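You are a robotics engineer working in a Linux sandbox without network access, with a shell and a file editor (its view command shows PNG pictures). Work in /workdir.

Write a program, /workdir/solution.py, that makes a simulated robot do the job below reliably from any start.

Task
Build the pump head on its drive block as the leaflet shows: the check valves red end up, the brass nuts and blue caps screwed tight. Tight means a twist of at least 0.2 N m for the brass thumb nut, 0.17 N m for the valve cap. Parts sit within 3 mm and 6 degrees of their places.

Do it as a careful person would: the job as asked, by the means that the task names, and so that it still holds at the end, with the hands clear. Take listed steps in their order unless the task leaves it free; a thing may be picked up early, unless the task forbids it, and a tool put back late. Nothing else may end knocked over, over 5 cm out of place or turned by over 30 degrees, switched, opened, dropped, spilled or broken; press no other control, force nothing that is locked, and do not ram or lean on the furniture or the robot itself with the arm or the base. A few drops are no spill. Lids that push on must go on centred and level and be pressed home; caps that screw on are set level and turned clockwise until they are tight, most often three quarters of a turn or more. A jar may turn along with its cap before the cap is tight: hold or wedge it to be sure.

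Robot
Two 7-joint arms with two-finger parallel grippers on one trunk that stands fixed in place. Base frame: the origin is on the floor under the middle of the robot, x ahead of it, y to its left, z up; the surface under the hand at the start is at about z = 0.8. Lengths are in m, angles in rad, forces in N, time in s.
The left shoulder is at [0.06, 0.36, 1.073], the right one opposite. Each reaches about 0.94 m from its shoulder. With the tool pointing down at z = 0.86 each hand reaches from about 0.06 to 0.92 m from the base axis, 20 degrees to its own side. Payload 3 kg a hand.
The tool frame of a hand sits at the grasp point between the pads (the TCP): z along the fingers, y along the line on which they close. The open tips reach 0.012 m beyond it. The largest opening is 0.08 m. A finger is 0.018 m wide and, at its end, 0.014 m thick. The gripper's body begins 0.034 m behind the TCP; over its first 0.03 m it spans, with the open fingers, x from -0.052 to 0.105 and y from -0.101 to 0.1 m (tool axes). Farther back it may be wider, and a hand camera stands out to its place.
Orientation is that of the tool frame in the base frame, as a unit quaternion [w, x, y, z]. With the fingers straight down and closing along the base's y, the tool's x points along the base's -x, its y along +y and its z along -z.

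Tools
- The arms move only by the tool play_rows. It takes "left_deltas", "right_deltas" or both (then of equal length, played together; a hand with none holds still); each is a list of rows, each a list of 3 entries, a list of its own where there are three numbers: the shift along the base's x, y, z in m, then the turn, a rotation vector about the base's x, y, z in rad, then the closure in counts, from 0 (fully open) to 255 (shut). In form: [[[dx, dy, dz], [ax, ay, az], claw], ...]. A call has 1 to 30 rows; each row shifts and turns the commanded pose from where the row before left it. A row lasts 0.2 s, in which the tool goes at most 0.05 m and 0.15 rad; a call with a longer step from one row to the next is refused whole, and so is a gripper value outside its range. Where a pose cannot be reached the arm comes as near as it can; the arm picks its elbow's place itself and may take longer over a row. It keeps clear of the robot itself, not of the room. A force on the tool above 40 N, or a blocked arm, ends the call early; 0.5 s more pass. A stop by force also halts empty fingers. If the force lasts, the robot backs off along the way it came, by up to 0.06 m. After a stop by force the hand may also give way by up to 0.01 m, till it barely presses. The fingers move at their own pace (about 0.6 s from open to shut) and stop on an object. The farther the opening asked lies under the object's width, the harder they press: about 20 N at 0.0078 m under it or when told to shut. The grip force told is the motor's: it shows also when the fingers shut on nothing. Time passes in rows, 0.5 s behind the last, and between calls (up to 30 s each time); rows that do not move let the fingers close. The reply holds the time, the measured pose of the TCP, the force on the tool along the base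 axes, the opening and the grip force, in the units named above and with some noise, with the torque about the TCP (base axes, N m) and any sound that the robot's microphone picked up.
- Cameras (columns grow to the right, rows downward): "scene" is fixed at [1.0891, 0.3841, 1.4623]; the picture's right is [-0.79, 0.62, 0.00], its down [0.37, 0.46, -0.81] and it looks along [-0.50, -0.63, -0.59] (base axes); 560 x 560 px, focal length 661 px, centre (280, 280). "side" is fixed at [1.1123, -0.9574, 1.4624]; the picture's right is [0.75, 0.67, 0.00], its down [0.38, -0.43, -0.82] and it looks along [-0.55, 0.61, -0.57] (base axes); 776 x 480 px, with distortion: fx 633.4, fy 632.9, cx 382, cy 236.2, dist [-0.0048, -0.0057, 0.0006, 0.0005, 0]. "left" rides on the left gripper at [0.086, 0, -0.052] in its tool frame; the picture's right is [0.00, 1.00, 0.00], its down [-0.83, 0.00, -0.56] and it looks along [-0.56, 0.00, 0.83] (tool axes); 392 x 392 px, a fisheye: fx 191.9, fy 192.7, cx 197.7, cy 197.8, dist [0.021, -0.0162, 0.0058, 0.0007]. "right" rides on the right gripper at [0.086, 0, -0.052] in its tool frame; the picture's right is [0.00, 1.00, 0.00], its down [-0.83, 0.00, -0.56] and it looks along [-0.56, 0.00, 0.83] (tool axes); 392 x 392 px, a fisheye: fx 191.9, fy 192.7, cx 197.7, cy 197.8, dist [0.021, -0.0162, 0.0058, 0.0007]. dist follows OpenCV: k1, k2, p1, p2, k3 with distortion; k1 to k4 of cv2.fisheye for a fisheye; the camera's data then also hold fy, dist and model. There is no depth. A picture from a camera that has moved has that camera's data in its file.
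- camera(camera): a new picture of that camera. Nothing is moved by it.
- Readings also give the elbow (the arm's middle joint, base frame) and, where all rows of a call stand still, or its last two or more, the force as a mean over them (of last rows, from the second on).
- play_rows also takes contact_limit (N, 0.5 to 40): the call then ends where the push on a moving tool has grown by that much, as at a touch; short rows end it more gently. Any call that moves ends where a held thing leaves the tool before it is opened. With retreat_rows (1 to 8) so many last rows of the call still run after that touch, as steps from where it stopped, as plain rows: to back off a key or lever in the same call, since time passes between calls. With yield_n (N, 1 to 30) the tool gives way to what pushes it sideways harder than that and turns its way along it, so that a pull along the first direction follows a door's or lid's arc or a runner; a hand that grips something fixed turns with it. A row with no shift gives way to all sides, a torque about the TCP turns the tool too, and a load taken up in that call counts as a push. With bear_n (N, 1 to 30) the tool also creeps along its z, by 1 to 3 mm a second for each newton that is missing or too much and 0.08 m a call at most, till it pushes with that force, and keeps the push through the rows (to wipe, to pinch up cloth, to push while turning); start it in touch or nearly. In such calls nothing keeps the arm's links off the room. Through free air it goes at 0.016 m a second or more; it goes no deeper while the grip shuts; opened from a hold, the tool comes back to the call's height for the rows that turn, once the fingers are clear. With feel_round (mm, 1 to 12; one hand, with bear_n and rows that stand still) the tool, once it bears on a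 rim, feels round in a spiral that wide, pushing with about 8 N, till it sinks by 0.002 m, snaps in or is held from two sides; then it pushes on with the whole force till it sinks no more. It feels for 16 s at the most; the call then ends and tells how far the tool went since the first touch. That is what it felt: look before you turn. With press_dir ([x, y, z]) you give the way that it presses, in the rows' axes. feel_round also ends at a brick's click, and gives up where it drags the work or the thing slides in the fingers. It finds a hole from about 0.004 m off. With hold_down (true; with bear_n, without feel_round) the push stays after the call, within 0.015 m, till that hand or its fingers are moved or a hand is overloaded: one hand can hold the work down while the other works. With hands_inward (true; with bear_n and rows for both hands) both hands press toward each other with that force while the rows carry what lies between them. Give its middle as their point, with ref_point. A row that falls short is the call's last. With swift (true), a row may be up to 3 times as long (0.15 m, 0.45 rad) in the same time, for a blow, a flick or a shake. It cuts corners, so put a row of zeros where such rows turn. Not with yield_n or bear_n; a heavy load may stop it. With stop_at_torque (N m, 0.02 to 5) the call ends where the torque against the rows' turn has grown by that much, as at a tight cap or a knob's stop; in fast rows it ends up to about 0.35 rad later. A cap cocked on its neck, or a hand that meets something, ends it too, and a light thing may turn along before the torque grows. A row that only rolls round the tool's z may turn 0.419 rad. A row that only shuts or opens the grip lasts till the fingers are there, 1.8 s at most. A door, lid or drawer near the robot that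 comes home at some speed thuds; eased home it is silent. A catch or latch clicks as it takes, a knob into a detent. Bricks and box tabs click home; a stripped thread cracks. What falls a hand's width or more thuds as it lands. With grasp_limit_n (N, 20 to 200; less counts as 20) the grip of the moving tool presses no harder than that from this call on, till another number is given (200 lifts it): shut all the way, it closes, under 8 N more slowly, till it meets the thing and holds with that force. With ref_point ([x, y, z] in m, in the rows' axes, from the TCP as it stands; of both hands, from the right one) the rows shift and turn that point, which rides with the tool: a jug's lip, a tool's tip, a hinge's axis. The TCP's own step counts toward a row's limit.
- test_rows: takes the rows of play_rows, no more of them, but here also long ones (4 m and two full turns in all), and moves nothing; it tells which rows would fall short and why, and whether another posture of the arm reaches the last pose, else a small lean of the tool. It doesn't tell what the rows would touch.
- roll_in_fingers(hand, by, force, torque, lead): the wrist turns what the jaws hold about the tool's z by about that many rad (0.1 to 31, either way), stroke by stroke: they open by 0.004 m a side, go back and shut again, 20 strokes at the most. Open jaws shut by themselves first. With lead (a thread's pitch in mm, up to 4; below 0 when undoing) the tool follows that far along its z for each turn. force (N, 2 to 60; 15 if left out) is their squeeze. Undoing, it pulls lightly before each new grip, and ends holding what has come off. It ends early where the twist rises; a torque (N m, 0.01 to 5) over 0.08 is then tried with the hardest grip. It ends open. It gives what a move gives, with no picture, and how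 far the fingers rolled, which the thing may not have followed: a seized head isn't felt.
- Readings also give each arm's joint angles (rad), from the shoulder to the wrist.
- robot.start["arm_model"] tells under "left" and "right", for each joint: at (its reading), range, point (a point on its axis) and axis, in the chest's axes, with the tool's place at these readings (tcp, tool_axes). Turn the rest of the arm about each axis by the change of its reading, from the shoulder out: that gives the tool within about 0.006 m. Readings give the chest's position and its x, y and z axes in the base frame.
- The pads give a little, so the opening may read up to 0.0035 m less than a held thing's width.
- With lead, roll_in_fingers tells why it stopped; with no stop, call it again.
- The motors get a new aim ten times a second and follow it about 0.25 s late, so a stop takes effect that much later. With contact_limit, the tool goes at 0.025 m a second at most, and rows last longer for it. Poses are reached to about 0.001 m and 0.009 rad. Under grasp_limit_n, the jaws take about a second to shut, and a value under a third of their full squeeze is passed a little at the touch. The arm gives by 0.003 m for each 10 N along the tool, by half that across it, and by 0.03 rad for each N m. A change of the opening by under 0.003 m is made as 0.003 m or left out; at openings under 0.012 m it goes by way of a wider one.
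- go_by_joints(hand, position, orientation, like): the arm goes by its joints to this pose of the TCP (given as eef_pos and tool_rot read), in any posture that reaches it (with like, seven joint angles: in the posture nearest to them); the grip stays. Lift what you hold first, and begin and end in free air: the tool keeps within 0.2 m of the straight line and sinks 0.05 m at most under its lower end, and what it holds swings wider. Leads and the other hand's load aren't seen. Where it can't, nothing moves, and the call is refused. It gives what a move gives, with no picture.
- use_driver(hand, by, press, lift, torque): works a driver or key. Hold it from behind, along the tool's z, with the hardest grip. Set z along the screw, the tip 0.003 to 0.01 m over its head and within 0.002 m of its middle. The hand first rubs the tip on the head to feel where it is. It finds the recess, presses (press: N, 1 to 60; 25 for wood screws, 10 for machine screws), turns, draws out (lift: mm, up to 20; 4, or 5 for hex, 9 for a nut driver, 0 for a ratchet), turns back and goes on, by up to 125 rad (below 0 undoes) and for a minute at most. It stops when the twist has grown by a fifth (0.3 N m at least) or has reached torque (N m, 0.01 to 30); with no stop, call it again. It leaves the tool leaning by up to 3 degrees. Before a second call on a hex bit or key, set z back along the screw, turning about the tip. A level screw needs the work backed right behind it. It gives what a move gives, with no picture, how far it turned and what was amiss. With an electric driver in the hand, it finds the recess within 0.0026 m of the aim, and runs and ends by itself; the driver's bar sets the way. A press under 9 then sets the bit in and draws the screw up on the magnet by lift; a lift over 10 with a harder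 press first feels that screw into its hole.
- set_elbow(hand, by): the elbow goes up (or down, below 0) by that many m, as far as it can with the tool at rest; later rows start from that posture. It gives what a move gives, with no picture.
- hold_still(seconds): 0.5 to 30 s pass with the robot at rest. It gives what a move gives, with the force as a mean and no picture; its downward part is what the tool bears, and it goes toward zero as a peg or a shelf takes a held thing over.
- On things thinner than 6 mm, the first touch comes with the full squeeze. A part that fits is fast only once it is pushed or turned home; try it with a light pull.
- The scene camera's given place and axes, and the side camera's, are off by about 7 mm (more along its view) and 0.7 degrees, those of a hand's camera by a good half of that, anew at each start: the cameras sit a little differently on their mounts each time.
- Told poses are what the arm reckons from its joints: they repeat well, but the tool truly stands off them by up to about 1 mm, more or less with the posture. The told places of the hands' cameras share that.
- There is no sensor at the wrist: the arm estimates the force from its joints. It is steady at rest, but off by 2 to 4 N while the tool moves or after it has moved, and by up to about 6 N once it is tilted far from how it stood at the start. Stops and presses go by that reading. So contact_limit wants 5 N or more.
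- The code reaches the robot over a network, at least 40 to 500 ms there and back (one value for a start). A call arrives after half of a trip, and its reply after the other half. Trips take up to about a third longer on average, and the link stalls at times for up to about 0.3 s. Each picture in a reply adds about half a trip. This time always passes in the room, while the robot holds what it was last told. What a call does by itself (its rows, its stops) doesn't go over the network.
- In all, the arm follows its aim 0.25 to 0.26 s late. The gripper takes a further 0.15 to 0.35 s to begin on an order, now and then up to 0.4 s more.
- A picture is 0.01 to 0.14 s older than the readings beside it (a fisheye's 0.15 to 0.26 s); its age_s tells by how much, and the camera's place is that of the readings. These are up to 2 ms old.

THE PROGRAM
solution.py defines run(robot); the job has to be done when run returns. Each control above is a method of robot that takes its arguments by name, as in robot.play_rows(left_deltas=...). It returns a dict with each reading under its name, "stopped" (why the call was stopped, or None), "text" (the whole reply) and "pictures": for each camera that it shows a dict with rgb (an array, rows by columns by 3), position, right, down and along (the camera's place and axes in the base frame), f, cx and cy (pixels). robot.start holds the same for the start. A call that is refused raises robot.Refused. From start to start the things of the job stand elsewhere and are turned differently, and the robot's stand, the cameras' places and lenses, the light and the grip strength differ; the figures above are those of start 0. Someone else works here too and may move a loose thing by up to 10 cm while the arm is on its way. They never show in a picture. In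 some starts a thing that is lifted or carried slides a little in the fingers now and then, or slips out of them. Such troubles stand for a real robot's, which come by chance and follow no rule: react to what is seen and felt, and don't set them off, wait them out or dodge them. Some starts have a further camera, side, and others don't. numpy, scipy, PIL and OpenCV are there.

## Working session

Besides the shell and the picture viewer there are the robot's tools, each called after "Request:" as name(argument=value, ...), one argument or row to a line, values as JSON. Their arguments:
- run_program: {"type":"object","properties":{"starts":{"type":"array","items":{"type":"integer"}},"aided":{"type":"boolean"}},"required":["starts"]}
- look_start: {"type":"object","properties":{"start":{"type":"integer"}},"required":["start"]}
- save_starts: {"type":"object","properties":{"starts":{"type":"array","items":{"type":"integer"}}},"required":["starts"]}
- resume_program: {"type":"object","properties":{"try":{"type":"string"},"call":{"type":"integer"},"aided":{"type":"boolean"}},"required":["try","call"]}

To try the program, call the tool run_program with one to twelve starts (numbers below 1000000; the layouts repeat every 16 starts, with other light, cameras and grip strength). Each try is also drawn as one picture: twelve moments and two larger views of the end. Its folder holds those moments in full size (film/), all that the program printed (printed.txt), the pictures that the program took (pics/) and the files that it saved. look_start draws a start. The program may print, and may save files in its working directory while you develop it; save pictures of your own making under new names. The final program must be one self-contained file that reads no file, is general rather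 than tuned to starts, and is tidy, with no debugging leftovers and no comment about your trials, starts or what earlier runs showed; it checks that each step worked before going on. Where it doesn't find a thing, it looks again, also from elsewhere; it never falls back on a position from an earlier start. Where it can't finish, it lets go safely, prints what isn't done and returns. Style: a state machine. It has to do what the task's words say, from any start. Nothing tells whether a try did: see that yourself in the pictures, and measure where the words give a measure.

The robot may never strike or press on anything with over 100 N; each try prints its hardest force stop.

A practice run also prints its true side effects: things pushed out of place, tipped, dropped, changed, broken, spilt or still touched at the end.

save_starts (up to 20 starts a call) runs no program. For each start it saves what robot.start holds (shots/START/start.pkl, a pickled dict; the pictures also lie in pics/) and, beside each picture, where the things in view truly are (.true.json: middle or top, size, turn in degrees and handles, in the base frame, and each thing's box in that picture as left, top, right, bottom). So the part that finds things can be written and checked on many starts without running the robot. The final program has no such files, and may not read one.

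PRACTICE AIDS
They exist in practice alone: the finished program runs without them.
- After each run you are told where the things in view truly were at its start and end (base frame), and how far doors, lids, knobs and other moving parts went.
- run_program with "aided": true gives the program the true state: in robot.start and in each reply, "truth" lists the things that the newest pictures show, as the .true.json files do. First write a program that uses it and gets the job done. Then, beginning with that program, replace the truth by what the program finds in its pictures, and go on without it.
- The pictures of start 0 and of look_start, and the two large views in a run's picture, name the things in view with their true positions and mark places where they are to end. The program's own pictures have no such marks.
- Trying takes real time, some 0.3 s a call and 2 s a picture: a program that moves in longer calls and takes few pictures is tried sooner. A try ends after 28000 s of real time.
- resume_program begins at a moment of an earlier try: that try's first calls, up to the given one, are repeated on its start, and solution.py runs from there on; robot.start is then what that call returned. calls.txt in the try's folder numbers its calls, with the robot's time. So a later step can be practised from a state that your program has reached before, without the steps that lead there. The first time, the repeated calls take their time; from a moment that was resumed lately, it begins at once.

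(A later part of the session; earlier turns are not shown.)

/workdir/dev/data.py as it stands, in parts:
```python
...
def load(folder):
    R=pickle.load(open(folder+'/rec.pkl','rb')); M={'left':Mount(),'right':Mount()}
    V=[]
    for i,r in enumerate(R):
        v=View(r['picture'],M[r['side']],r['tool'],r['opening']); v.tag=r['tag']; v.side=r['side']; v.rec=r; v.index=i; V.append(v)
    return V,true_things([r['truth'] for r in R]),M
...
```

```bash
cd /workdir && cat src/50_plan.py src/60_job.py
```

```text
# ---------------------------------------------------------------------------- planning

# How each kind of part is gripped and fitted, in the leaflet's order.  `width` lies between the
# pads and `grip` is the height of the grasp point over the part's foot.  `places` lie along the
# block, on the `base` part.  The foot meets the base at the height `entry`, may be let go at
# `release` and ends at `seat`.
Fitting = namedtuple("Fitting", "shape width grip places base entry release seat twist")
BORES, STUDS = (-BORE_X, BORE_X), (-STUD_X, STUD_X)
FITTINGS = (
    Fitting(PISTON, 0.0138, 0.037, BORES, BLOCK, 0.05, 0.036, 0.026, None),
    Fitting(PLATE, 0.032, 0.022, (0,), BLOCK, 0.105, 0.0525, 0.05, None),
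    Fitting(SEAL, 0.0138, 0.0138, BORES, PLATE, 0.092, 0.069, 0.068, None),
    Fitting(HEAD, 0.032, 0.022, (0,), BLOCK, 0.105, 0.068, 0.068, None),
    Fitting(NUT, 0.0256, 0.016, STUDS, BLOCK, 0.105, 0.096, 0.096, 0.2),
    Fitting(VALVE, 0.0098, 0.026, BORES, HEAD, 0.11, 0.098, 0.096, None),
    Fitting(CAP, 0.0226, 0.024, BORES, HEAD, 0.12, 0.102, 0.1, 0.17),
    Fitting(LINK, 0.063, 0.025, (0,), HEAD, 0.126, 0.118, 0.118, None))
LEANS = (0.0, 0.2, -0.2, 0.35, -0.35, 0.48, -0.48, 0.58, -0.58, 0.7, 0.8)
SLANTS = tuple(itertools.product(LEANS, (0.0, 0.12, -0.12, 0.24, -0.24)))
PLUMB, NEAR_PLUMB = ((0.0, 0.0),), ((0.0, 0.0), (0.2, 0.0), (-0.2, 0.0))
ALL_ROUND = np.arange(24) * math.tau / 24
PLAY = 0.017  # how much wider than a part the fingers open
PAD = 0.007  # how far beyond the grasp point the pads take hold
PLUG_WIDTH = 0.013

Grasp = namedtuple("Grasp", "cost arm stance hold width")


def near(cloud, point, distance=0.4):
    return cloud[norm(cloud[:, :2] - point[:2]) < distance]


def easy_yaw(arm, point):
    """The heading of the camera side that leaves the wrist well within its range."""
    toward = arm.shoulder - point
    return math.atan2(toward[1], toward[0]) + 0.5


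def turns_of(shape):
    """The turns about its axis that leave a part looking the same."""
    return ALL_ROUND if shape.is_round else np.array([0, math.pi])


def over_bench(arm, stance, opening):
    """The stance, raised if the hand would otherwise touch the bench."""
    return raised(stance, max(0.0, 0.0018 - arm.room(stance, np.zeros((0, 3)), opening)[1]))


def handles(fitting):
    """Where a part can be gripped: the offset along it, the camera side's heading, and the width."""
    shape, width = fitting.shape, fitting.width
    if shape is LINK:
        return ([(0, yaw + math.pi / 2, width) for yaw in turns_of(shape)]
                + [(x, yaw, PLUG_WIDTH) for x in BORES for yaw in ALL_ROUND])
    offsets = {PLATE: (0, 0.008, -0.008, 0.02, -0.02, 0.035, -0.035), HEAD: (0, 0.006, -0.006)}
    return [(x, yaw, width) for x in offsets.get(shape, (0,)) for yaw in turns_of(shape)]


def grasps(arm, part, fitting, cloud, slants=SLANTS, gap=0.003):
    """The clear ways for an arm to grip a part, the plainest first.

    A grasp that is rolled tips the part as the pads close on it.
    """
    cloud, easy = near(cloud, part.middle), easy_yaw(arm, part.middle) - yaw_of(part.pose)
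    for cost, x, yaw, width, lean, roll in sorted(
            (abs(lean) + 5 * abs(roll) + 15 * abs(x) + 0.08 * abs(wrap(yaw - easy)), x, yaw, width, lean, roll)
            for (x, yaw, width), (lean, roll) in itertools.product(handles(fitting), slants)):
        stance = stance_at(apply(part.pose, (x, 0, fitting.grip - PAD)), yaw + yaw_of(part.pose), lean, roll)
        stance[:3] -= PAD * pose_of(stance)[:3, 2]
        if arm.spare_reach(stance) < gap or arm.spare_reach(raised(stance, 0.07)) < gap:
            continue
        stance = over_bench(arm, stance, width + PLAY)
        if all(arm.room(raised(stance, by), cloud, width + PLAY, False)[0] > gap for by in (0, 0.02, 0.04)):
            level = nudged(pose_of(stance), turn=-roll * pose_of(stance)[:3, 0],
                           about=apply(pose_of(stance), (0, 0, PAD)))
            yield Grasp(cost, arm, stance, inverse(level) @ part.pose, width)


def placings(arm, shape, hold, pose, cloud, opening, rise, yaw, gap=0.002):
    """The turns about its axis in which a held part can be put at a pose, those near `yaw` first."""
    stances = {turn: stance_of(pose @ upright(0, 0, 0, turn) @ inverse(hold)) for turn in turns_of(shape)}
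    for turn in sorted(stances, key=lambda t: abs(wrap(stances[t][3] - yaw))):
        way = [raised(stances[turn], by) for by in (0, rise / 3, rise)]
        if (all(arm.spare_reach(stance) > gap for stance in way)
                and all(arm.room(stance, cloud, opening, False)[0] > gap for stance in way)):
            yield turn


def free_spots(shape, start, builder, cloud):
    """Poses on the bench with room for a part, in the builder's reach, the nearest first."""
    spots = np.array(list(itertools.product(np.arange(0.44, 0.84, 0.02), np.arange(-0.6, 0.61, 0.02), [BENCH])))
    away = norm((spots - builder.shoulder)[:, :2])
    spots = spots[(away > 0.42) & (away < 0.77)]
    gaps = KDTree(cloud[:, :2]).query(spots[:, :2])[0]
    cost = norm(spots - start[:3, 3]) + 2 * np.maximum(0.07 - gaps, 0)
    turns = (0,) if shape.is_round else np.array([0, 1, -1, 2, -2, 3]) * math.pi / 6
    for spot, gap in zip(spots[np.argsort(cost)], gaps[np.argsort(cost)]):
        for turn in turns if gap > 0.04 else ():
            pose = upright(*spot, yaw_of(start) + turn)
            beside = apply(inverse(pose), near(cloud, spot, 0.15)) * [1, 1, 0]
            if box_gap(beside, shape.low, shape.high).min(initial=1.0) > 0.025:
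                yield pose

# ---------------------------------------------------------------------------- the job

CLOSE_UP = np.array([0.003, 0.003, 0.001, 0.002, 0.002, 0.05])
ON_BLOCK = np.array([0.0006, 0.0006, 0.0004, 0.001, 0.001, 0.007])
IN_HAND = np.array([0.0002, 0.0006, 0.0002, 0.002, 0.004, 0.003])
SLID = np.array([0.004, 0.0006, 0.004, 0.004, 0.1, 0.004])
OVERHEAD = 0.13
NOTHING = np.zeros((0, 3))


class Job:
    """The state machine.  Each state is a method that returns the next state."""

    def __init__(self, robot):
        self.robot = robot
        readings = dict(robot.start)
        self.arms = [Arm(robot, side, readings) for side in ("left", "right")]
        self.arm = self.builder = self.block = None
        self.things = []
        self.steps = [(fitting, x) for fitting in FITTINGS for x in fitting.places]
        self.fitting = self.x = self.part = self.grasp = self.spot = self.turn = None
        self.setbacks = 0

    def run(self):
        state = self.survey
        while state:
            try:
                state = state()
            except (Trouble, self.robot.Refused) as trouble:
                print(f"{state.__name__}: {trouble}")
                state = self.recover

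    # What is known

    def cloud(self):
        """Points on all that stands on the bench or the block."""
        held = [arm.held for arm in self.arms]
        return np.vstack([NOTHING] + [t.cloud() for t in self.things if t not in held])

    def base(self):
        return next(t for t in self.things if t.shape is self.fitting.base)

    def place_at(self, height, turn=0.0):
        """The pose of the present part over its place, with its foot so high on the block."""
        base = self.base().pose
        x, y, _ = apply(base, (self.x, 0, 0))
        return upright(x, y, self.block.pose[2, 3] + height, yaw_of(base) + turn)

    def holding_at(self, pose):
        return stance_of(pose @ inverse(self.arm.hold))

    def foot_height(self):
        return self.part.pose[2, 3] - self.block.pose[2, 3]

    # Looking

    def use(self, arm):
        """Makes this the working arm, with the other one out of its way."""
        if self.arm not in (arm, None):
            self.park(self.arm)
        self.arm = arm

    def park(self, arm):
        side = math.copysign(0.55, arm.shoulder[1])
        arm.travel(stance_at((0.42, side, HIGH + 0.04), math.pi), self.cloud())

    def views_about(self, stance):
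        """Views from both sides of a stance and then from the stance itself, where the arm ends."""
        arm, cloud = self.arm, self.cloud()
        while min(arm.room(stance, cloud, arm.opening)) < 0.011 and stance[2] < HIGH:
            stance = raised(stance, 0.005)
        ahead, aside = heading(stance[3] + np.array([0, math.pi / 2]))
        others = [np.append(stance[:3] + a * ahead + b * aside + c * UP, stance[3:]) for a, b, c in (
            (-0.06, 0.04, 0), (-0.06, -0.04, 0), (-0.06, 0, 0.02), (0, 0.06, 0), (0, -0.06, 0),
            (0.04, 0.04, 0), (0.04, -0.04, 0), (0, 0, 0.05))]
        others = [other for other in others if arm.can_take(other, cloud, arm.opening)]
        views = []
        for other in others[:2] + [stance]:
            arm.travel(other, cloud)
            views.append(arm.look())
            if arm.held:
                self.check_hold(views[-1:])
        return views

    def measure(self, thing, views, spread=CLOSE_UP):
        """Refines a thing's pose.  Tells whether the views show it there."""
        trial = Thing(thing.shape, thing.pose)
        others = [other for other in self.things if other is not thing]
        fit([trial], views, spread, blockers=others)
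        score = support(trial, views, others)
        note("measure", thing.shape.name, (trial.pose - thing.pose)[:3, 3] * 1e3, round(score, 2))
        if score > 0.35:
            thing.pose = trial.pose
        return score > 0.35

    def measure_block(self, views):
        before = self.block.pose
        if not self.measure(self.block, views):
            raise Trouble("the drive block is not where it was")
        for thing in self.things:
            if thing.fitted:
                thing.pose = self.block.pose @ inverse(before) @ thing.pose

    def check_hold(self, views):
        """Makes sure that the part still sits in the fingers as it did."""
        arm = self.arm
        if abs(arm.opening - self.grasp.width) > 0.0035:
            arm.held = None
            raise Trouble(f"the {self.part.shape.name} is not in the fingers")
        views = [view.in_hand() for view in views]
        kept = Thing(self.part.shape, arm.hold)
        fit([kept], views, IN_HAND, reach=3)
        note("hold", (kept.pose - arm.hold)[:3, 3] * 1e3, turn_between(arm.hold, kept.pose) * 1e3, round(support(kept, views), 2))
        return kept.pose

    # States

    def choose(self):
        """Takes up the next step, with the handiest part of its kind."""
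        if not self.steps:
            return self.finish
        self.fitting, self.x = self.steps[0]
        loose = [t for t in self.things if t.shape is self.fitting.shape and not t.fitted]
        self.part = min(loose, key=lambda t: norm(t.middle - self.block.middle))
        return self.plan

    def ways_to_fit(self, hold):
        fitting = self.fitting
        cloud = np.vstack([t.cloud() for t in self.things if t is not self.part])
        return placings(self.builder, fitting.shape, hold, self.place_at(fitting.release), cloud,
                        fitting.width + 0.009, OVERHEAD - fitting.release, easy_yaw(self.builder, self.block.middle))

    def find_spot(self, grasp):
        """A pose on the bench where the part can be put from this grasp, for the builder to take."""
        arm, fitting, shape = grasp.arm, self.fitting, self.fitting.shape
        cloud = np.vstack([t.cloud() for t in self.things if t is not self.part])
        for pose in itertools.islice(free_spots(shape, self.part.pose, self.builder, cloud), 400):
            turn = next(placings(arm, shape, grasp.hold, pose, cloud, grasp.width + PLAY, 0.07,
                                 grasp.stance[3], 0.008), None)
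            if turn is None or not self.direct_grasp(Thing(shape, pose), cloud, PLUMB, 0.01):
                continue
            pose = pose @ upright(0, 0, 0, turn)
            if arm.route(stance_of(pose @ inverse(grasp.hold)), cloud, grasp.stance, 4):
                return pose
        return None

    def direct_grasp(self, part, cloud, slants, gap):
        """The plainest grasp from which the builder can fit the part, or None."""
        for grasp in grasps(self.builder, part, self.fitting, cloud, slants, gap):
            if grasp.cost < 0.5 and grasp.width == self.fitting.width and next(self.ways_to_fit(grasp.hold), None) is not None:
                return grasp
        return None

    def plan(self):
        """Finds a grasp from which the part can be fitted, else one to bring it within reach."""
        cloud, self.spot = self.cloud(), None
        self.grasp = self.direct_grasp(self.part, cloud, PLUMB if self.fitting.twist else NEAR_PLUMB, 0.004)
        if self.grasp:
            return self.approach
        options = [grasp for arm in self.arms
                   for grasp in itertools.islice(grasps(arm, self.part, self.fitting, cloud), 3)]
        for self.grasp in sorted(options, key=lambda g: g.cost + 0.3 * (g.arm is not self.builder)):
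            self.spot = self.find_spot(self.grasp)
            if self.spot is not None:
                return self.approach
        return self.drag

    def approach(self):
        """Goes over the part and measures it from close by."""
        self.use(self.grasp.arm)
        self.arm.open_to(FULL_OPENING)
        views = self.views_about(raised(self.grasp.stance, 0.055))
        before = self.part.pose
        if not self.measure(self.part, views):
            return self.search
        self.part.pose = upright(*self.part.pose[:3, 3], yaw_of(self.part.pose))
        self.grasp = self.grasp._replace(stance=stance_of(self.part.pose @ inverse(before) @ pose_of(self.grasp.stance)))
        return self.pick

    def pick(self):
        arm, part, width = self.arm, self.part, self.grasp.width
        stance = self.grasp.stance
        arm.open_to(width + PLAY)
        arm.slide(raised(stance, 0.04))
        if arm.feel_toward(stance, 0.005) > 0.004:
            raise Trouble(f"something is in the way of the {part.shape.name}")
        arm.settle(stance)
        view = arm.look()
        if support(part, [view], self.things) < 0.2:
            raise Trouble(f"the {part.shape.name} is not between the fingers")
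        arm.open_to(0)
        miss = apply(inverse(pose_of(stance)), arm.pose[:3, 3])
        arm.held, arm.hold = part, nudged(self.grasp.hold, -miss * [1, 0, 1])
        arm.rise(0.025)
        arm.hold[1, 3] = self.check_hold([arm.look()])[1, 3]
        return self.carry if self.spot is None else self.set_down

    def set_down(self):
        """Puts the part down on its free spot of the bench."""
        arm = self.arm
        stance = self.holding_at(self.spot)
        arm.travel(raised(stance, 0.015), self.cloud())
        self.check_hold([arm.look()])
        arm.feel_toward(raised(stance, -0.001), 0.002, 6)
        arm.release(self.grasp.width + PLAY)
        self.part.pose = upright(*self.part.pose[:2, 3], BENCH, yaw_of(self.part.pose))
        arm.rise(0.05)
        return self.plan

    def drag(self):
        raise Trouble("no grasp")

    def carry(self):
        """Brings the part over its place, and measures the place from there."""
        self.turn = next(self.ways_to_fit(self.arm.hold), None)
        if self.turn is None:
            raise Trouble("the hand has no room at the block")
        views = self.views_about(self.holding_at(self.place_at(max(OVERHEAD, self.fitting.entry + 0.022), self.turn)))
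        self.measure_block(views)
        if self.base() is not self.block and not self.measure(self.base(), views, ON_BLOCK):
            raise Trouble(f"the {self.base().shape.name} is not on the block")
        return self.insert

    def insert(self):
        """Lowers the part onto its place; where it catches on a rim, it feels for the hole."""
        arm, fitting = self.arm, self.fitting
        over, home = (self.holding_at(self.place_at(z, self.turn)) for z in (fitting.entry + 0.004, fitting.release))
        if arm.feel_toward(over, 0.005) > 0.004:
            raise Trouble("something is in the way over the block")
        arm.settle(over)
        short = arm.feel_toward(home, 0.003)
        note("insert", short, self.foot_height(), arm.reading("force"))
        arm.look()
        if self.foot_height() > fitting.entry - 0.003:
            arm.bear_down(8, feel_round=3)
            note("felt", self.foot_height(), arm.readings["text"][:300])
            arm.look()
        return self.tighten if fitting.twist else self.let_go

    def tighten(self):
        arm = self.arm
        for _ in range(2):
            reply = arm.call("roll_in_fingers", hand=arm.side, by=20, force=20, torque=0.3, lead=1.0)
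            arm.aim = arm.pose
            note("roll", self.foot_height(), reply["text"][:600])
        return self.let_go

    def let_go(self):
        self.arm.release(self.fitting.width + 0.009)
        self.part.pose = self.place_at(self.fitting.seat, self.turn)
        self.arm.rise(0.03)
        return self.inspect

    def inspect(self):
        self.arm.open_to(FULL_OPENING)
        views = self.views_about(raised(self.arm.stance, 0.02))
        self.measure_block(views)
        self.measure(self.part, views, CLOSE_UP * [0.3, 0.3, 3, 1, 1, 0.2])
        self.part.fitted = True
        self.steps.pop(0)
        return self.choose

    def search(self):
        raise Trouble("lost")

    def recover(self):
        return None

    def finish(self):
        self.park(self.arm)


def run(robot):
    Job(robot).run()
```

```bash
cd /workdir && for f in build.sh rec.py tail.py aided.py mock.py blind.py plans.py calls.py data.py show.py e_high.py; do echo "#### $f"; cat dev/$f; done; ls runs
```

```text
#### build.sh
#!/bin/bash
# usage: build.sh [extra files...]  -> solution.py
cd /workdir; cat src/[0-9]*.py > dev/lib.py; cat dev/lib.py "$@" > solution.py; python3 -m py_compile solution.py
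#### rec.py


import pickle, traceback
np.set_printoptions(precision=4, suppress=True, linewidth=160)
REC, CALLS = [], []
_look, _call = Arm.look, Arm.call
def _rec_call(self, control, **arguments):
    reply = _call(self, control, **arguments)
    CALLS.append(dict(side=self.side, control=control, args=arguments, aim=self.aim.copy(), pose=self.pose,
                      reply={k: v for k, v in reply.items() if k not in ('pictures',)}, tag=getattr(Arm, 'tag', '')))
    if control == 'camera':
        REC.append(dict(side=self.side, picture=reply["pictures"][self.side], tool=self.pose, opening=self.opening, tag=getattr(Arm, 'tag', ''),
                    truth=reply.get('truth'), mount=self.mount.error.copy(), time=self.readings['time_s'], call=len(CALLS),
                    held=(self.held.shape.name, self.hold.copy()) if self.held else None,
                    q=self.reading('joint angles'), elbow=self.reading('elbow')))
    return reply
def _rec_look(self, *a, **k):
    view = _look(self, *a, **k); view.index = len(REC) - 1
    return view
Arm.look, Arm.call = _rec_look, _rec_call
def save_rec():
    pickle.dump(REC, open('rec.pkl', 'wb')); pickle.dump(CALLS, open('calls.pkl', 'wb'))

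SHAPES = {'pump drive block': BLOCK, 'wash plate': PLATE, 'pump head': HEAD, 'piston': PISTON, 'piston seal': SEAL, 'check valve': VALVE,
          'link capillary': LINK, 'brass thumb nut': NUT, 'valve cap': CAP, 'leaflet': LEAFLET, 'piston holder': PISTON_HOLDER, 'check valve holder': VALVE_HOLDER}
def true_things(lists):
    out = {}
    for L in lists:
        for t in L or []:
            if t['name'] in SHAPES:
                out[(t['name'], round(t['centre'][0], 2), round(t['centre'][1], 2))] = Thing(SHAPES[t['name']], upright(*t['centre'][:2], t['foot_top_z'][0], math.radians(t['yaw'])))
    return list(out.values())
#### tail.py


_run = run
def run(robot):
    try:
        _run(robot)
    finally:
        save_rec()
#### aided.py

def note(*a): print('  ', len(CALLS), *[x.round(2) if isinstance(x, np.ndarray) else round(x, 4) if isinstance(x, float) else x for x in a])
def _aided_survey(s):
    Arm.tag = 'high'
    for a in s.arms:
        a.rise(max(0, HIGH - a.stance[2])); s.park(a)
    T = true_things([s.robot.start['truth']]); side = [t for t in T if t.shape is BLOCK][0].pose[1, 3]
    a = s.arms[int(side < 0)]; s.builder = a; sg = math.copysign(1, side)
    g = stance_with_eye(np.array([0.72, sg * 0.15, 0]), -sg * 1.57, 0.3); g[2] = HIGH; a.travel(g, NOTHING); a.look(); s.park(a)
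    s.things = true_things([s.robot.start['truth']] + [r['truth'] for r in REC])
    if not any(t.shape is LEAFLET for t in s.things): s.things.append(Thing(LEAFLET, upright(1.0, 0.37, BENCH, -1.57)))
    s.block = [t for t in s.things if t.shape is BLOCK][0]
    for a in sorted(s.arms, key=lambda a: a is s.builder):
        s.use(a); sg = math.copysign(1, a.shoulder[1])
        top = apply(s.block.pose, (0, 0, 0.05)); out = math.atan2(*(top - a.shoulder)[1::-1]); vs = []; Arm.tag = 'cal'
        for yaw, lean, slant, dist in ((-1.57, 0, 0.55, 0.17), (3.14, 0, 0.55, 0.17), (3.14, 0.4, 0.0, 0.17), (3.14, -0.3, 0.8, 0.2), (1.57, 0, 0, 0.14), (1.57, 0, 0.55, 0.17), (0.0, 0, 0.55, 0.17)):
            g = a.viewpoint(top, s.cloud(), out + yaw, lean, slant, dist)
            if g is not None and a.route(g, s.cloud()):
                a.travel(g, s.cloud()); vs.append(a.look())
        for reach in (9, 3): fit([s.block], vs, reach=reach, blockers=s.things, calibrate=True)
        note('mount', a.mount.error * 1e3)
    return s.choose
Job.survey = _aided_survey
def _wrap(name):
    f = getattr(Job, name)
    def g(self):
        Arm.tag = name
        if name in ('approach', 'set_down', 'drag', 'search', 'recover'): print(name, len(CALLS), self.part and self.part.shape.name, self.grasp and (self.grasp.arm.side, self.grasp.stance.round(2)), None if self.spot is None else self.spot[:2, 3])
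        r = f(self)
        if name == 'inspect': print('   truth', [(q['centre'], q['foot_top_z'], q['tilt']) for q in REC[-1]['truth'] or [] if SHAPES.get(q['name']) is self.part.shape and norm(np.subtract(q['centre'], self.part.middle)) < .03][:1])
        return r
    g.__name__ = name; setattr(Job, name, g)
for _n in 'approach pick set_down drag carry insert tighten let_go inspect search recover'.split(): _wrap(_n)
#### mock.py
"""kinematic stand-in for the robot, to catch plain bugs before a real run"""
import pickle, json, glob, numpy as np, sys
from scipy.spatial.transform import Rotation as Rot
class Mock:
    class Refused(Exception): pass
    def __init__(s,n):
        s.start=pickle.load(open(f'/workdir/shots/{n}/start.pkl','rb'))
        s.start['truth']=[t for f in glob.glob(f'/workdir/shots/{n}/pics/*.true.json') for t in json.load(open(f))['things']]
        s.r={k:v for k,v in s.start.items() if k not in('pictures','arm_model','truth')}; s.calls=0
    def play_rows(s,**k):
        s.calls+=1
        if s.calls>1100: raise TimeoutError
        for h in('left','right'):
            rows=k.get(h+'_deltas')
            if not rows: continue
            assert 1<=len(rows)<=30; json.dumps(k)
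            p=np.array(s.r[h+'_eef_pos']); R=Rot.from_quat(np.roll(s.r[h+'_tool_rot'],-1))
            for d,a,c in rows:
                assert np.linalg.norm(d)<=.05 and np.linalg.norm(a)<=.15,(d,a)
                p=p+d; R=Rot.from_rotvec(a)*R
            s.r[h+'_eef_pos']=p.tolist(); s.r[h+'_tool_rot']=np.roll(R.as_quat(),1).tolist(); s.r[h+'_grip_width']=.08*(1-c/255); s.r['time_s']+=.2*len(rows)+.7
        return dict(s.r,pictures={})
    def roll_in_fingers(s,**k): return dict(s.r,pictures={},text='')
    def test_rows(s,**k): return dict(text='')
    def hold_still(s,**k): return dict(s.r,pictures={},text='')
    def camera(s,camera):
        s.calls+=1; p=dict(s.start['pictures'][camera]); p['rgb']=p['rgb']*0
        R0=Rot.from_quat(np.roll(s.start[camera+'_tool_rot'],-1)); R=Rot.from_quat(np.roll(s.r[camera+'_tool_rot'],-1))*R0.inv()
        p['position']=R.apply(np.subtract(p['position'],s.start[camera+'_eef_pos']))+s.r[camera+'_eef_pos']
        for k in('right','down','along'): p[k]=R.apply(p[k])
        return dict(pictures={camera:p},stopped=None,text='',truth=s.start['truth'])
if __name__=='__main__':
    import runpy,time,os
    os.makedirs('/tmp/mock',exist_ok=True); os.chdir('/tmp/mock')
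    g=runpy.run_path('/workdir/solution.py')
    for n in map(int,sys.argv[1:]):
        m=Mock(n); t=time.time(); g['run'](m); print(n,'calls',m.calls,'sim',round(m.r['time_s']),'cpu',round(time.time()-t,1),len(g['REC'])); g['REC'].clear()
#### blind.py
"""mock run of the motion logic: vision always agrees"""
import sys,os,time,io,contextlib,importlib.util,numpy as np
sys.path.insert(0,'/workdir/dev'); from mock import Mock
os.makedirs('/tmp/mock',exist_ok=True); os.chdir('/tmp/mock')
spec=importlib.util.spec_from_file_location('sol','/workdir/solution.py'); S=importlib.util.module_from_spec(spec); spec.loader.exec_module(S)
S.fit=lambda *a,**k:None; S.support=lambda *a,**k:1.0; S.Job.check_hold=lambda s,v:s.arm.hold; S.note=lambda *a:None; S.save_rec=lambda:None
for n in map(int,sys.argv[1:]):
    m=Mock(n); t=time.time(); out=io.StringIO()
    with contextlib.redirect_stdout(out):
        try: S.run(m)
        except TimeoutError: print('TIMEOUT')
    L=out.getvalue().splitlines()
    print(n,'calls',m.calls,'sim',round(m.r['time_s']),'cpu',round(time.time()-t,1),'pics',len(S.REC),'done',sum('truth' in l for l in L))
    for l in [l for l in L if not l.startswith(('approach','   truth'))][:9]: print('    ',l[:170],flush=True)
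    S.REC.clear(); S.CALLS.clear()
#### plans.py
"""plans every part of a layout on its own, and the routes for it"""
import sys,os,time,importlib.util,numpy as np,math
sys.path.insert(0,'/workdir/dev'); from mock import Mock
spec=importlib.util.spec_from_file_location('sol','/workdir/solution.py'); S=importlib.util.module_from_spec(spec); spec.loader.exec_module(S)
S.note=lambda *a:None
def setup(n):
    m=Mock(n%16); j=S.Job(m); j.things=S.true_things([m.start['truth']])
    if not any(t.shape is S.LEAFLET for t in j.things): j.things.append(S.Thing(S.LEAFLET,S.upright(1.0,0.37,.8,-1.57)))
    j.block=[t for t in j.things if t.shape is S.BLOCK][0]; j.builder=j.arms[int(j.block.pose[1,3]<0)]
    return j
if __name__=='__main__':
  for n in map(int,sys.argv[1:]):
    j=setup(n); out=[]; t0=time.time()
    while j.steps:
        S.Job.choose(j); st=j.plan(); g=j.grasp; p=j.part
        r=min(S.norm((p.middle-a.shoulder)[:2]) for a in j.arms); name=f"{p.shape.name.split()[-1]}({p.middle[0]:.2f},{p.middle[1]:.2f},r{r:.2f})"
        if st.__name__=='drag': out.append(f"**{name} DRAG"+('(nospot)' if g else ''))
        elif j.spot is not None: out.append(f"{name} {g.arm.side[0]} l{g.stance[4]:.2f}"+(f" ROLL{g.stance[5]:.2f}" if g.stance[5] else '')+f"->({j.spot[0,3]:.2f},{j.spot[1,3]:.2f})")
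        elif g.stance[4]: out.append(f"{name} direct l{g.stance[4]:.2f}")
        p.pose=j.place_at(j.fitting.seat); p.fitted=True; j.steps.pop(0)
    print(n,f'{time.time()-t0:.0f}s','; '.join(out),flush=True)
#### calls.py
import sys; sys.path.insert(0,'/workdir/dev')
from data import *
np.set_printoptions(precision=3,suppress=True,linewidth=200)
C=pickle.load(open(sys.argv[1]+'/calls.pkl','rb')); a,b=int(sys.argv[2]),int(sys.argv[3]) if len(sys.argv)>3 else None
for i,c in list(enumerate(C))[a:b]:
    r=c['reply']; s=c['side']
    if c['control']=='camera': print(i,'look',c['tag']); continue
    if s+'_force' not in r: print(i,c['control'],r['text'][:200]); continue
    rows=c['args'].get(s+'_deltas',[])
    print(i,c['control'][:4],s[0],len(rows),{k:v for k,v in c['args'].items() if 'deltas' not in k and k!='hand'} or '',f"t{r['time_s']:.0f}",stance_of(c['pose']),'miss',((c['pose'][:3,3]-c['aim'][:3,3])*1e3).round(1),'F',r[s+'_force'],'w',r[s+'_grip_width'],'q',np.round(r[s+'_joint angles'],2) if len(sys.argv)>4 else '',(r['stopped'] or '')[:90])
#### data.py
import sys,pickle,glob,json,cv2,numpy as np,math
sys.path.insert(0,'/workdir/dev')
from lib import *
from show import grid
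np.set_printoptions(precision=4,suppress=True,linewidth=170)
SHAPES = {'pump drive block': BLOCK, 'wash plate': PLATE, 'pump head': HEAD, 'piston': PISTON, 'piston seal': SEAL, 'check valve': VALVE,
          'link capillary': LINK, 'brass thumb nut': NUT, 'valve cap': CAP, 'leaflet': LEAFLET, 'piston holder': PISTON_HOLDER, 'check valve holder': VALVE_HOLDER}
def true_things(lists):
    out = {}
    for L in lists:
        for t in L or []:
            if t['name'] in SHAPES:
                out[(t['name'], round(t['centre'][0], 2), round(t['centre'][1], 2))] = Thing(SHAPES[t['name']], upright(*t['centre'][:2], t['foot_top_z'][0], math.radians(t['yaw'])))
    return list(out.values())
def load(folder):
    R=pickle.load(open(folder+'/rec.pkl','rb')); M={'left':Mount(),'right':Mount()}
    V=[]
    for i,r in enumerate(R):
        v=View(r['picture'],M[r['side']],r['tool'],r['opening']); v.tag=r['tag']; v.side=r['side']; v.rec=r; v.index=i; V.append(v)
    return V,true_things([r['truth'] for r in R]),M
def bgr(v): return np.clip(v.rgb[...,::-1],0,255).astype(np.uint8).copy()
def draw(v,things,k=1,col=(0,0,255),im=None):
    if im is None: im=cv2.resize(bgr(v),None,fx=k,fy=k,interpolation=cv2.INTER_CUBIC)
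    for t in things:
        P=apply(t.pose,t.shape.outline(apply(inverse(t.pose),v.eye))[0]); P=P[v.shows(P)]
        for u in (v.project(P)+.5)*k-.5: cv2.circle(im,(int(round(u[0]*4)),int(round(u[1]*4))),2,col,-1,shift=2)
    return im
def crop(v,things,centre,half=50,k=4,**kw):
    u=v.project(centre); x,y=[int(np.clip(c-half,0,392-2*half)) for c in u]
    return draw(v,things,k,**kw)[y*k:(y+2*half)*k,x*k:(x+2*half)*k]
def calibrated(folder):
    V,T,M=load(folder); B=[t for t in T if t.shape is BLOCK][0]
    for side in M:
        b=Thing(BLOCK,B.pose.copy()); vs=[v for v in V if v.side==side and v.tag=='cal']; others=[t for t in T if t is not B]
        fit([b],vs,reach=9,blockers=others,calibrate=True); fit([b],vs,reach=3,blockers=others,calibrate=True)
    return V,T,M
FOLDERS=[f[:-8] for f in sorted(glob.glob('/workdir/runs/00[789]_start*/rec.pkl'))]
#### show.py
import pickle,cv2,numpy as np
def undist(p,c3=None,f=700,W=640,H=480):
    """pinhole view looking at world point c3"""
    Rc=np.array([p['right'],p['down'],p['along']])
    a=Rc@(np.array(c3)-p['position']); a/=np.linalg.norm(a)
    r=np.cross([0,1,0],a); r/=np.linalg.norm(r); d=np.cross(a,r)
    K=np.array([[p['f'],0,p['cx']],[0,p['fy'],p['cy']],[0,0,1]])
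    N=np.array([[f,0,W/2],[0,f,H/2],[0,0,1.]])
    m1,m2=cv2.fisheye.initUndistortRectifyMap(K,p['dist'],np.array([r,d,a]),N,(W,H),cv2.CV_32FC1)
    return cv2.remap(np.ascontiguousarray(p['rgb'][...,::-1]),m1,m2,cv2.INTER_CUBIC)
def grid(ims,n):
    while len(ims)%n: ims.append(np.zeros_like(ims[0]))
    return np.vstack([np.hstack(ims[i:i+n]) for i in range(0,len(ims),n)])
#### e_high.py

def run(robot):
    readings = dict(robot.start)
    arms = [Arm(robot, s, readings) for s in ('left', 'right')]
    none = np.zeros((0, 3))
    park = lambda a: stance_at((0.40, math.copysign(0.52, a.shoulder[1]), HIGH + 0.04), math.pi, 0.0)
    for a in arms:
        a.slide(raised(a.stance, max(0, HIGH - a.stance[2]))); a.travel(park(a), none)
    Arm.tag = 'high'
    for a in arms:
        s = math.copysign(1, a.shoulder[1])
        for x, y, yaw in ((0.45, 0.5, math.pi), (0.45, 0.15, math.pi), (0.72, 0.15, -s * 1.57), (0.72, 0.5, -s * 1.57)):
            g = stance_with_eye(np.array([x, s * y, 0]), yaw, 0.3); g[2] = HIGH
            a.travel(g, none); a.look()
        a.travel(park(a), none)
    things = true_things([robot.start['truth']] + [r['truth'] for r in REC])
    if not any(t.shape is LEAFLET for t in things):
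        things.append(Thing(LEAFLET, upright(1.0, 0.37, BENCH, -1.57)))
    cloud = np.vstack([t.cloud() for t in things])
    block = [t for t in things if t.shape is BLOCK][0]
    top = apply(block.pose, (0, 0, 0.05))
    for a in arms:
        s = math.copysign(1, a.shoulder[1])
        Arm.tag = 'cal'
        out = math.atan2(*(top - a.shoulder)[1::-1])
        for yaw, lean, slant, dist in ((-1.57, 0, 0.55, 0.17), (3.14, 0, 0.55, 0.17), (1.57, 0, 0.55, 0.17), (0.0, 0, 0.55, 0.17), (0.0, 0.5, 0, 0.2), (1.57, 0, 0, 0.14), (3.14, -0.3, 0.8, 0.2)):
            g = a.viewpoint(top, cloud, out - s * yaw, lean, slant, dist)
            if g is not None and a.route(g, cloud):
                try: a.travel(g, cloud)
                except Trouble as e: print(e, len(CALLS), g, a.stance, a.reading('joint angles'), CALLS[-1]['reply']['text'][-200:])
                a.look()
        Arm.tag = 'low'
        for x, y in ((0.48, 0.1), (0.66, 0.1), (0.85, 0.1), (0.85, 0.33), (0.66, 0.33), (0.48, 0.33), (0.52, 0.56), (0.78, 0.56)):
            g = a.viewpoint(np.array([x, s * y, BENCH]), cloud, a.stance[3], 0.3, 0.0, 0.24, 0.1)
            if g is not None and a.route(g, cloud):
                try: a.travel(g, cloud)
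                except Trouble as e: print(e, len(CALLS), g, a.stance, a.reading('joint angles'), CALLS[-1]['reply']['text'][-200:])
                a.look()
        a.travel(park(a), cloud)
002_start4
003_start0
004_start0
005_start0
006_start0
006_start1
006_start6
006_start7
007_start0
007_start6
008_start0
008_start1
008_start2
008_start3
008_start5
008_start7
008_start9
009_start0
010_start0
011_start4
012_start4
```

View /workdir/start0/pics/000_scene.png

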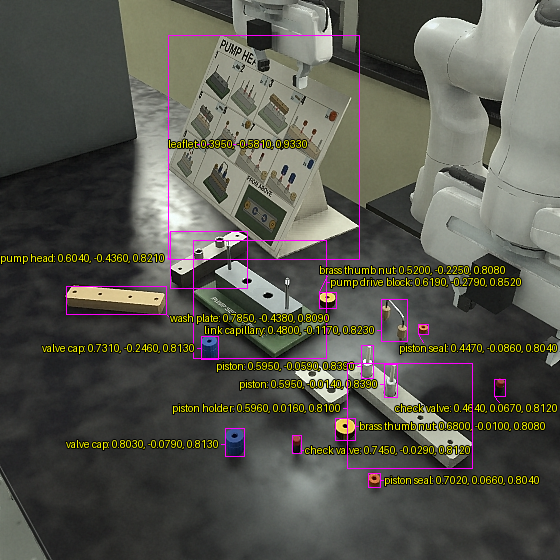

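```bash
cd /workdir && export OMP_NUM_THREADS=1 && dev/build.sh dev/rec.py dev/aided.py dev/tail.py && timeout 500 python3 dev/blind.py 0
```

```text
0 calls 481 sim 585 cpu 4.3 pics 171 done 13
```

Request:
run_program(
  starts=[0],
  aided=true,
)

```text
start 0: the program ran to its end; ended at 852 s after 423 calls; force stops 0; side effects: none; picture: runs/013_start0/film.png
truly, at the start (base frame, m): pump drive block middle [0.619, -0.279, 0.852], turned 94.0 degrees; wash plate middle [0.785, -0.438, 0.809], turned -46.0 degrees; pump head middle [0.604, -0.436, 0.821], turned 10.0 degrees; piston middle [0.595, -0.059, 0.839], turned 89.0 degrees; piston seal middle [0.702, 0.066, 0.804], turned -74.0 degrees; check valve middle [0.745, -0.029, 0.812], turned -171.0 degrees; piston middle [0.595, -0.014, 0.839], turned 89.0 degrees; piston seal middle [0.447, -0.086, 0.804], turned -173.0 degrees; check valve middle [0.464, 0.067, 0.812], turned -112.0 degrees; link capillary middle [0.48, -0.117, 0.823], turned -107.0 degrees; brass thumb nut middle [0.68, -0.01, 0.808], turned -44.0 degrees; valve cap middle [0.731, -0.246, 0.813], turned -17.0 degrees; brass thumb nut middle [0.52, -0.225, 0.808], turned -12.0 degrees; valve cap middle [0.803, -0.079, 0.813], turned -148.0 degrees; leaflet middle [0.395, -0.581, 0.933], turned 86.0 degrees; piston holder middle [0.596, 0.016, 0.81], turned 89.0 degrees
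truly, at the end (base frame, m): pump drive block middle [0.618, -0.279, 0.852], turned 94.0 degrees; wash plate middle [0.618, -0.279, 0.859], turned 94.0 degrees; pump head middle [0.618, -0.279, 0.889], turned 94.0 degrees; piston middle [0.62, -0.304, 0.859], turned 64.0 degrees; piston seal middle [0.616, -0.254, 0.873], turned -102.0 degrees; check valve middle [0.62, -0.304, 0.908], turned -176.0 degrees; piston middle [0.616, -0.254, 0.859], turned 83.0 degrees; piston seal middle [0.62, -0.304, 0.873], turned 94.0 degrees; check valve middle [0.617, -0.254, 0.908], turned -146.0 degrees; link capillary middle [0.48, -0.117, 0.823], turned -107.0 degrees; brass thumb nut middle [0.613, -0.211, 0.905], turned 167.0 degrees; valve cap middle [0.728, -0.333, 0.813], turned -17.0 degrees; brass thumb nut middle [0.623, -0.347, 0.905], turned -122.0 degrees; valve cap middle [0.803, -0.079, 0.813], turned -148.0 degrees; check valve holder middle [0.65, -0.09, 0.807], turned 90.0 degrees; piston holder middle [0.596, 0.016, 0.81], turned 89.0 degrees

right_ft_torque: [-0.09, 0.07, 0.03]
right_grip_width: 0.0389
right_gripper_force: 0.1
right_
   327 roll 0.0973 time_s: 732.3
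left_eef_pos: [0.4196, 0.5481, 1.1789]
left_tool_rot: [0.001, 0.0, 1.0, -0.001]
left_force: [0.7, -1.5, 0.8]
left_mean force: [0.69, -1.45, 0.84]
left_ft_torque: [0.07, 0.25, -0.1]
left_grip_width: 0.08
left_gripper_force: 0.1
left_joint angles: [-2.464, 0.838, 2.311, 2.241, -0.579, 1.546, 0.059]
left_elbow: [-0.056, 0.5308, 1.3259]
right_eef_pos: [0.6133, -0.2106, 0.9131]
right_tool_rot: [0.003, 0.693, 0.721, 0.001]
right_force: [1.7, -0.5, -1.5]
right_mean force: [1.62, -0.47, -1.46]
right_ft_torque: [-0.2, 0.02, -0.06]
right_grip_width: 0.0389
right_gripper_force: 0.1
right_jo
   336 measure drive block [-0.73  0.26 -0.23] 0.79
   336 measure brass thumb nut [-0.64  0.07  0.45] 0.79
   truth [([0.613, -0.211, 0.905], [0.897, 0.914], 0)]
approach 336 check valve ('right', array([ 0.74, -0.03,  0.83, -2.2 ,  0.  ,  0.  ])) None
   343 measure check valve [-0.67  0.06 -0.2 ] 0.7
   351 hold [-0.29  0.55 -0.39] [ 0.22  1.14 -0.  ] 0.56
   353 hold [-0.24  0.08 -0.32] [ 0.01  0.43 -0.  ] 0.54
   355 hold [-0.26  0.06 -0.34] [ 0.03  0.47 -0.  ] 0.57
   357 hold [-0.24 -0.1  -0.31] [ 0.14  0.44 -0.  ] 0.55
   357 measure drive block [-0.18  0.29  0.26] 0.82
   357 measure pump head [ 0.01 -0.56  0.27] 0.74
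   363 insert 0.0003 0.0982 [1.9, -0.9, -0.8]
   373 measure drive block [-0.02 -0.16  0.17] 0.81
   373 measure check valve [-0.08 -0.04  0.44] 0.72
   truth [([0.62, -0.304, 0.908], [0.896, 0.92], 0)]
approach 373 check valve ('right', array([ 0.46,  0.07,  0.83, -1.95,  0.  ,  0.  ])) None
   380 measure check valve [-0.49 -0.06  0.2 ] 0.72
   390 hold [-0.01  0.43  0.05] [ 0.13 -0.41  0.  ] 0.64
   392 hold [-0.01  0.13  0.06] [ 0.36 -0.36  0.  ] 0.6
   394 hold [-0.02  0.15  0.02] [ 0.37 -0.08  0.  ] 0.59
   396 hold [-0.04  0.08 -0.  ] [ 0.3  -0.13  0.  ] 0.57
   396 measure drive block [ 0.24 -0.19 -0.15] 0.82
   396 measure pump head [0.22 0.28 0.12] 0.71
   401 insert 0.0005 0.0984 [-0.1, 0.8, -0.5]
   411 measure drive block [-0.16  0.03 -0.57] 0.82
   411 measure check valve [-0.4   0.15  0.22] 0.72
   truth [([0.617, -0.254, 0.908], [0.896, 0.92], 0)]
approach 411 valve cap ('right', array([ 0.73, -0.25,  0.82,  3.89,  0.  ,  0.  ])) None
   418 measure valve cap [-0.24  0.34  0.06] 0.78
pick: the valve cap is not between the fingers
recover 423 valve cap ('right', array([ 0.73, -0.25,  0.82, -2.39, -0.  , -0.  ])) None
```

```bash
cd /workdir && grep -v -E '^(left_|right_)' runs/013_start0/printed.txt | cut -c1-200 | grep -v ' hold ' | head -120; timeout 100 python3 - <<'E'
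import pickle
C=pickle.load(open('runs/013_start0/calls.pkl','rb'))
for i,c in enumerate(C):
    if c['control']=='roll_in_fingers' or 'feel_round' in c['args']:
        r=c['reply']; print(i,c['control'],{k:v for k,v in r.items() if not k.startswith(('left','right','truth','text'))}); print('   ',[l for l in r['text'].splitlines() if not l.startswith(('left','right'))])
E
```

```text
   21 mount [-0.57 -0.31 -6.09 -1.35  2.66  2.31]
   38 mount [-0.07  3.52 -1.54  9.49  1.1   4.63]
approach 38 piston ('right', array([ 0.6 , -0.06,  0.84,  4.17,  0.  ,  0.  ])) None
   45 measure piston [-0.95 -0.01 -0.31] 0.66
   61 measure drive block [-0.17 -0.17 -0.23] 0.76
   66 insert 0.0006 0.0355 [1.8, -1.2, -1.5]
   76 measure drive block [0.18 0.16 0.36] 0.75
   76 measure piston [ 0.37 -0.16 -0.15] 0.65
   truth [([0.62, -0.304, 0.859], [0.826, 0.892], 0)]
approach 76 piston ('right', array([ 0.6 , -0.01,  0.84,  4.17,  0.  ,  0.  ])) None
   83 measure piston [-0.27  0.11 -0.74] 0.69
   98 measure drive block [ 0.1  -0.28 -0.28] 0.76
   101 insert 0.0009 0.0353 [1.0, -0.5, -1.2]
   111 measure drive block [0.26 0.43 0.38] 0.76
   111 measure piston [ 0.01  0.29 -0.34] 0.66
   truth [([0.617, -0.254, 0.859], [0.826, 0.892], 0)]
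approach 111 wash plate ('right', array([ 0.78, -0.44,  0.82,  2.34,  0.  ,  0.  ])) None
   118 measure wash plate [-0.79 -0.31  0.87] 0.84
   133 measure drive block [ 0.09 -0.56 -0.89] 0.53
   138 insert 0.0005 0.052 [0.9, -0.9, -1.0]
   148 measure drive block [0.01 0.39 1.14] 0.76
   148 measure wash plate [0.26 0.61 1.48] 0.83
   truth [([0.619, -0.278, 0.859], [0.85, 0.868], 0)]
approach 148 piston seal ('right', array([ 0.45, -0.09,  0.81, -0.93,  0.  ,  0.  ])) None
   155 measure piston seal [-1.21  0.63  0.5 ] 0.81
   170 measure drive block [-0.48  0.01 -0.21] 0.76
   170 measure wash plate [-0.18  0.04  0.26] 0.83
   176 insert 0.0004 0.0691 [1.3, -0.9, -0.7]
   186 measure drive block [0.04 0.21 0.09] 0.76
   186 measure piston seal [0.55 0.11 0.43] 0.76
   truth [([0.621, -0.303, 0.873], [0.868, 0.877], 0)]
approach 186 piston seal ('right', array([0.7 , 0.07, 0.81, 4.21, 0.  , 0.  ])) None
   193 measure piston seal [-0.39 -0.17  0.21] 0.81
   208 measure drive block [ 0.18 -0.26 -0.23] 0.76
   208 measure wash plate [-0.26 -0.18  0.18] 0.83
   211 insert 0.0007 0.069 [0.5, -0.7, -0.6]
   221 measure drive block [-0.13 -0.04 -0.03] 0.76
   221 measure piston seal [-0.65 -0.01  0.55] 0.75
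   truth [([0.617, -0.254, 0.873], [0.868, 0.877], 0)]
approach 221 pump head ('right', array([ 0.6 , -0.44,  0.82,  3.32, -0.2 ,  0.  ])) None
   228 measure pump head [-0.92 -0.1   0.4 ] 0.77
   243 measure drive block [0.54 0.03 0.15] 0.55
   248 insert 0.0011 0.069 [-0.4, -1.3, -4.5]
   258 measure drive block [-0.22  0.23  0.09] 0.78
   258 measure pump head [ 0.15  0.41 -0.04] 0.74
   truth [([0.619, -0.278, 0.889], [0.868, 0.91], 0)]
approach 258 brass thumb nut ('right', array([ 0.52, -0.22,  0.82,  3.19,  0.  ,  0.  ])) None
   265 measure brass thumb nut [-0.48  0.6  -0.26] 0.84
   280 measure drive block [-0.42 -0.04  0.19] 0.79
   284 insert 0.0055 0.1015 [1.0, -1.3, -0.2]
   286 roll 0.0983 time_s: 493.1
   287 roll 0.0958 time_s: 552.7
   296 measure drive block [-0.46  0.08 -0.52] 0.77
   296 measure brass thumb nut [-0.76 -0.71  0.07] 0.78
   truth [([0.623, -0.347, 0.905], [0.897, 0.914], 0)]
approach 296 brass thumb nut ('right', array([ 0.68, -0.01,  0.82,  4.21,  0.  ,  0.  ])) None
   303 measure brass thumb nut [-0.76 -0.02 -0.43] 0.8
   318 measure drive block [ 0.58 -0.84  0.22] 0.8
   322 insert 0.0067 0.1027 [0.9, -0.1, -0.1]
   324 felt 0.1011 time_s: 610.6
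   326 roll 0.0995 time_s: 672.3
   327 roll 0.0973 time_s: 732.3
   336 measure drive block [-0.73  0.26 -0.23] 0.79
   336 measure brass thumb nut [-0.64  0.07  0.45] 0.79
   truth [([0.613, -0.211, 0.905], [0.897, 0.914], 0)]
approach 336 check valve ('right', array([ 0.74, -0.03,  0.83, -2.2 ,  0.  ,  0.  ])) None
   343 measure check valve [-0.67  0.06 -0.2 ] 0.7
   357 measure drive block [-0.18  0.29  0.26] 0.82
   357 measure pump head [ 0.01 -0.56  0.27] 0.74
   363 insert 0.0003 0.0982 [1.9, -0.9, -0.8]
   373 measure drive block [-0.02 -0.16  0.17] 0.81
   373 measure check valve [-0.08 -0.04  0.44] 0.72
   truth [([0.62, -0.304, 0.908], [0.896, 0.92], 0)]
approach 373 check valve ('right', array([ 0.46,  0.07,  0.83, -1.95,  0.  ,  0.  ])) None
   380 measure check valve [-0.49 -0.06  0.2 ] 0.72
   396 measure drive block [ 0.24 -0.19 -0.15] 0.82
   396 measure pump head [0.22 0.28 0.12] 0.71
   401 insert 0.0005 0.0984 [-0.1, 0.8, -0.5]
   411 measure drive block [-0.16  0.03 -0.57] 0.82
   411 measure check valve [-0.4   0.15  0.22] 0.72
   truth [([0.617, -0.254, 0.908], [0.896, 0.92], 0)]
approach 411 valve cap ('right', array([ 0.73, -0.25,  0.82,  3.89,  0.  ,  0.  ])) None
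   418 measure valve cap [-0.24  0.34  0.06] 0.78
pick: the valve cap is not between the fingers
recover 423 valve cap ('right', array([ 0.73, -0.25,  0.82, -2.39, -0.  , -0.  ])) None
285 roll_in_fingers {'stopped': None, 'time_s': 493.1, 'chest position': [-0.0001, 0.0001, 1.0731], 'chest axes': [[1.0, 0.0, 0.0], [0.0, 1.0, 0.0], [0.0, 0.0, 1.0]], 'fingers rolled': 18.151, 'strokes': 7}
    ['time_s: 493.1', 'chest position: [-0.0001, 0.0001, 1.0731]', 'chest axes: [[1.0, 0.0, 0.0], [0.0, 1.0, 0.0], [0.0, 0.0, 1.0]]', 'fingers rolled: 18.151', 'strokes: 7']
286 roll_in_fingers {'stopped': None, 'time_s': 552.7, 'chest position': [-0.0001, 0.0001, 1.0731], 'chest axes': [[1.0, 0.0, 0.0], [0.0, 1.0, 0.0], [0.0, 0.0, 1.0]], 'fingers rolled': 15.708, 'strokes': 6}
    ['time_s: 552.7', 'chest position: [-0.0001, 0.0001, 1.0731]', 'chest axes: [[1.0, 0.0, 0.0], [0.0, 1.0, 0.0], [0.0, 0.0, 1.0]]', 'fingers rolled: 15.708', 'strokes: 6']
323 play_rows {'stopped': 'stopped in row 3 (right hand): it sank and bears again, or is held from two sides; the commanded pose is now the measured one', 'time_s': 610.6, 'the right tool went since the first touch': [-0.0007, -0.0004, -0.0011], 'chest position': [-0.0001, 0.0001, 1.0731], 'chest axes': [[1.0, 0.0, 0.0], [0.0, 1.0, 0.0], [0.0, 0.0, 1.0]], 'stopped in row 3 (right hand)': 'it sank and bears again, or is held from two sides; the commanded pose is now the measured one'}
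    ['time_s: 610.6', 'the right tool went since the first touch: [-0.0007, -0.0004, -0.0011]', 'chest position: [-0.0001, 0.0001, 1.0731]', 'chest axes: [[1.0, 0.0, 0.0], [0.0, 1.0, 0.0], [0.0, 0.0, 1.0]]', 'stopped in row 3 (right hand): it sank and bears again, or is held from two sides; the commanded pose is now the measured one']
325 roll_in_fingers {'stopped': None, 'time_s': 672.3, 'chest position': [-0.0001, 0.0001, 1.0731], 'chest axes': [[1.0, 0.0, 0.0], [0.0, 1.0, 0.0], [0.0, 0.0, 1.0]], 'fingers rolled': 17.802, 'strokes': 7}
    ['time_s: 672.3', 'chest position: [-0.0001, 0.0001, 1.0731]', 'chest axes: [[1.0, 0.0, 0.0], [0.0, 1.0, 0.0], [0.0, 0.0, 1.0]]', 'fingers rolled: 17.802', 'strokes: 7']
326 roll_in_fingers {'stopped': None, 'time_s': 732.3, 'chest position': [-0.0001, 0.0001, 1.0731], 'chest axes': [[1.0, 0.0, 0.0], [0.0, 1.0, 0.0], [0.0, 0.0, 1.0]], 'fingers rolled': 15.708, 'strokes': 6}
    ['time_s: 732.3', 'chest position: [-0.0001, 0.0001, 1.0731]', 'chest axes: [[1.0, 0.0, 0.0], [0.0, 1.0, 0.0], [0.0, 0.0, 1.0]]', 'fingers rolled: 15.708', 'strokes: 6']
```

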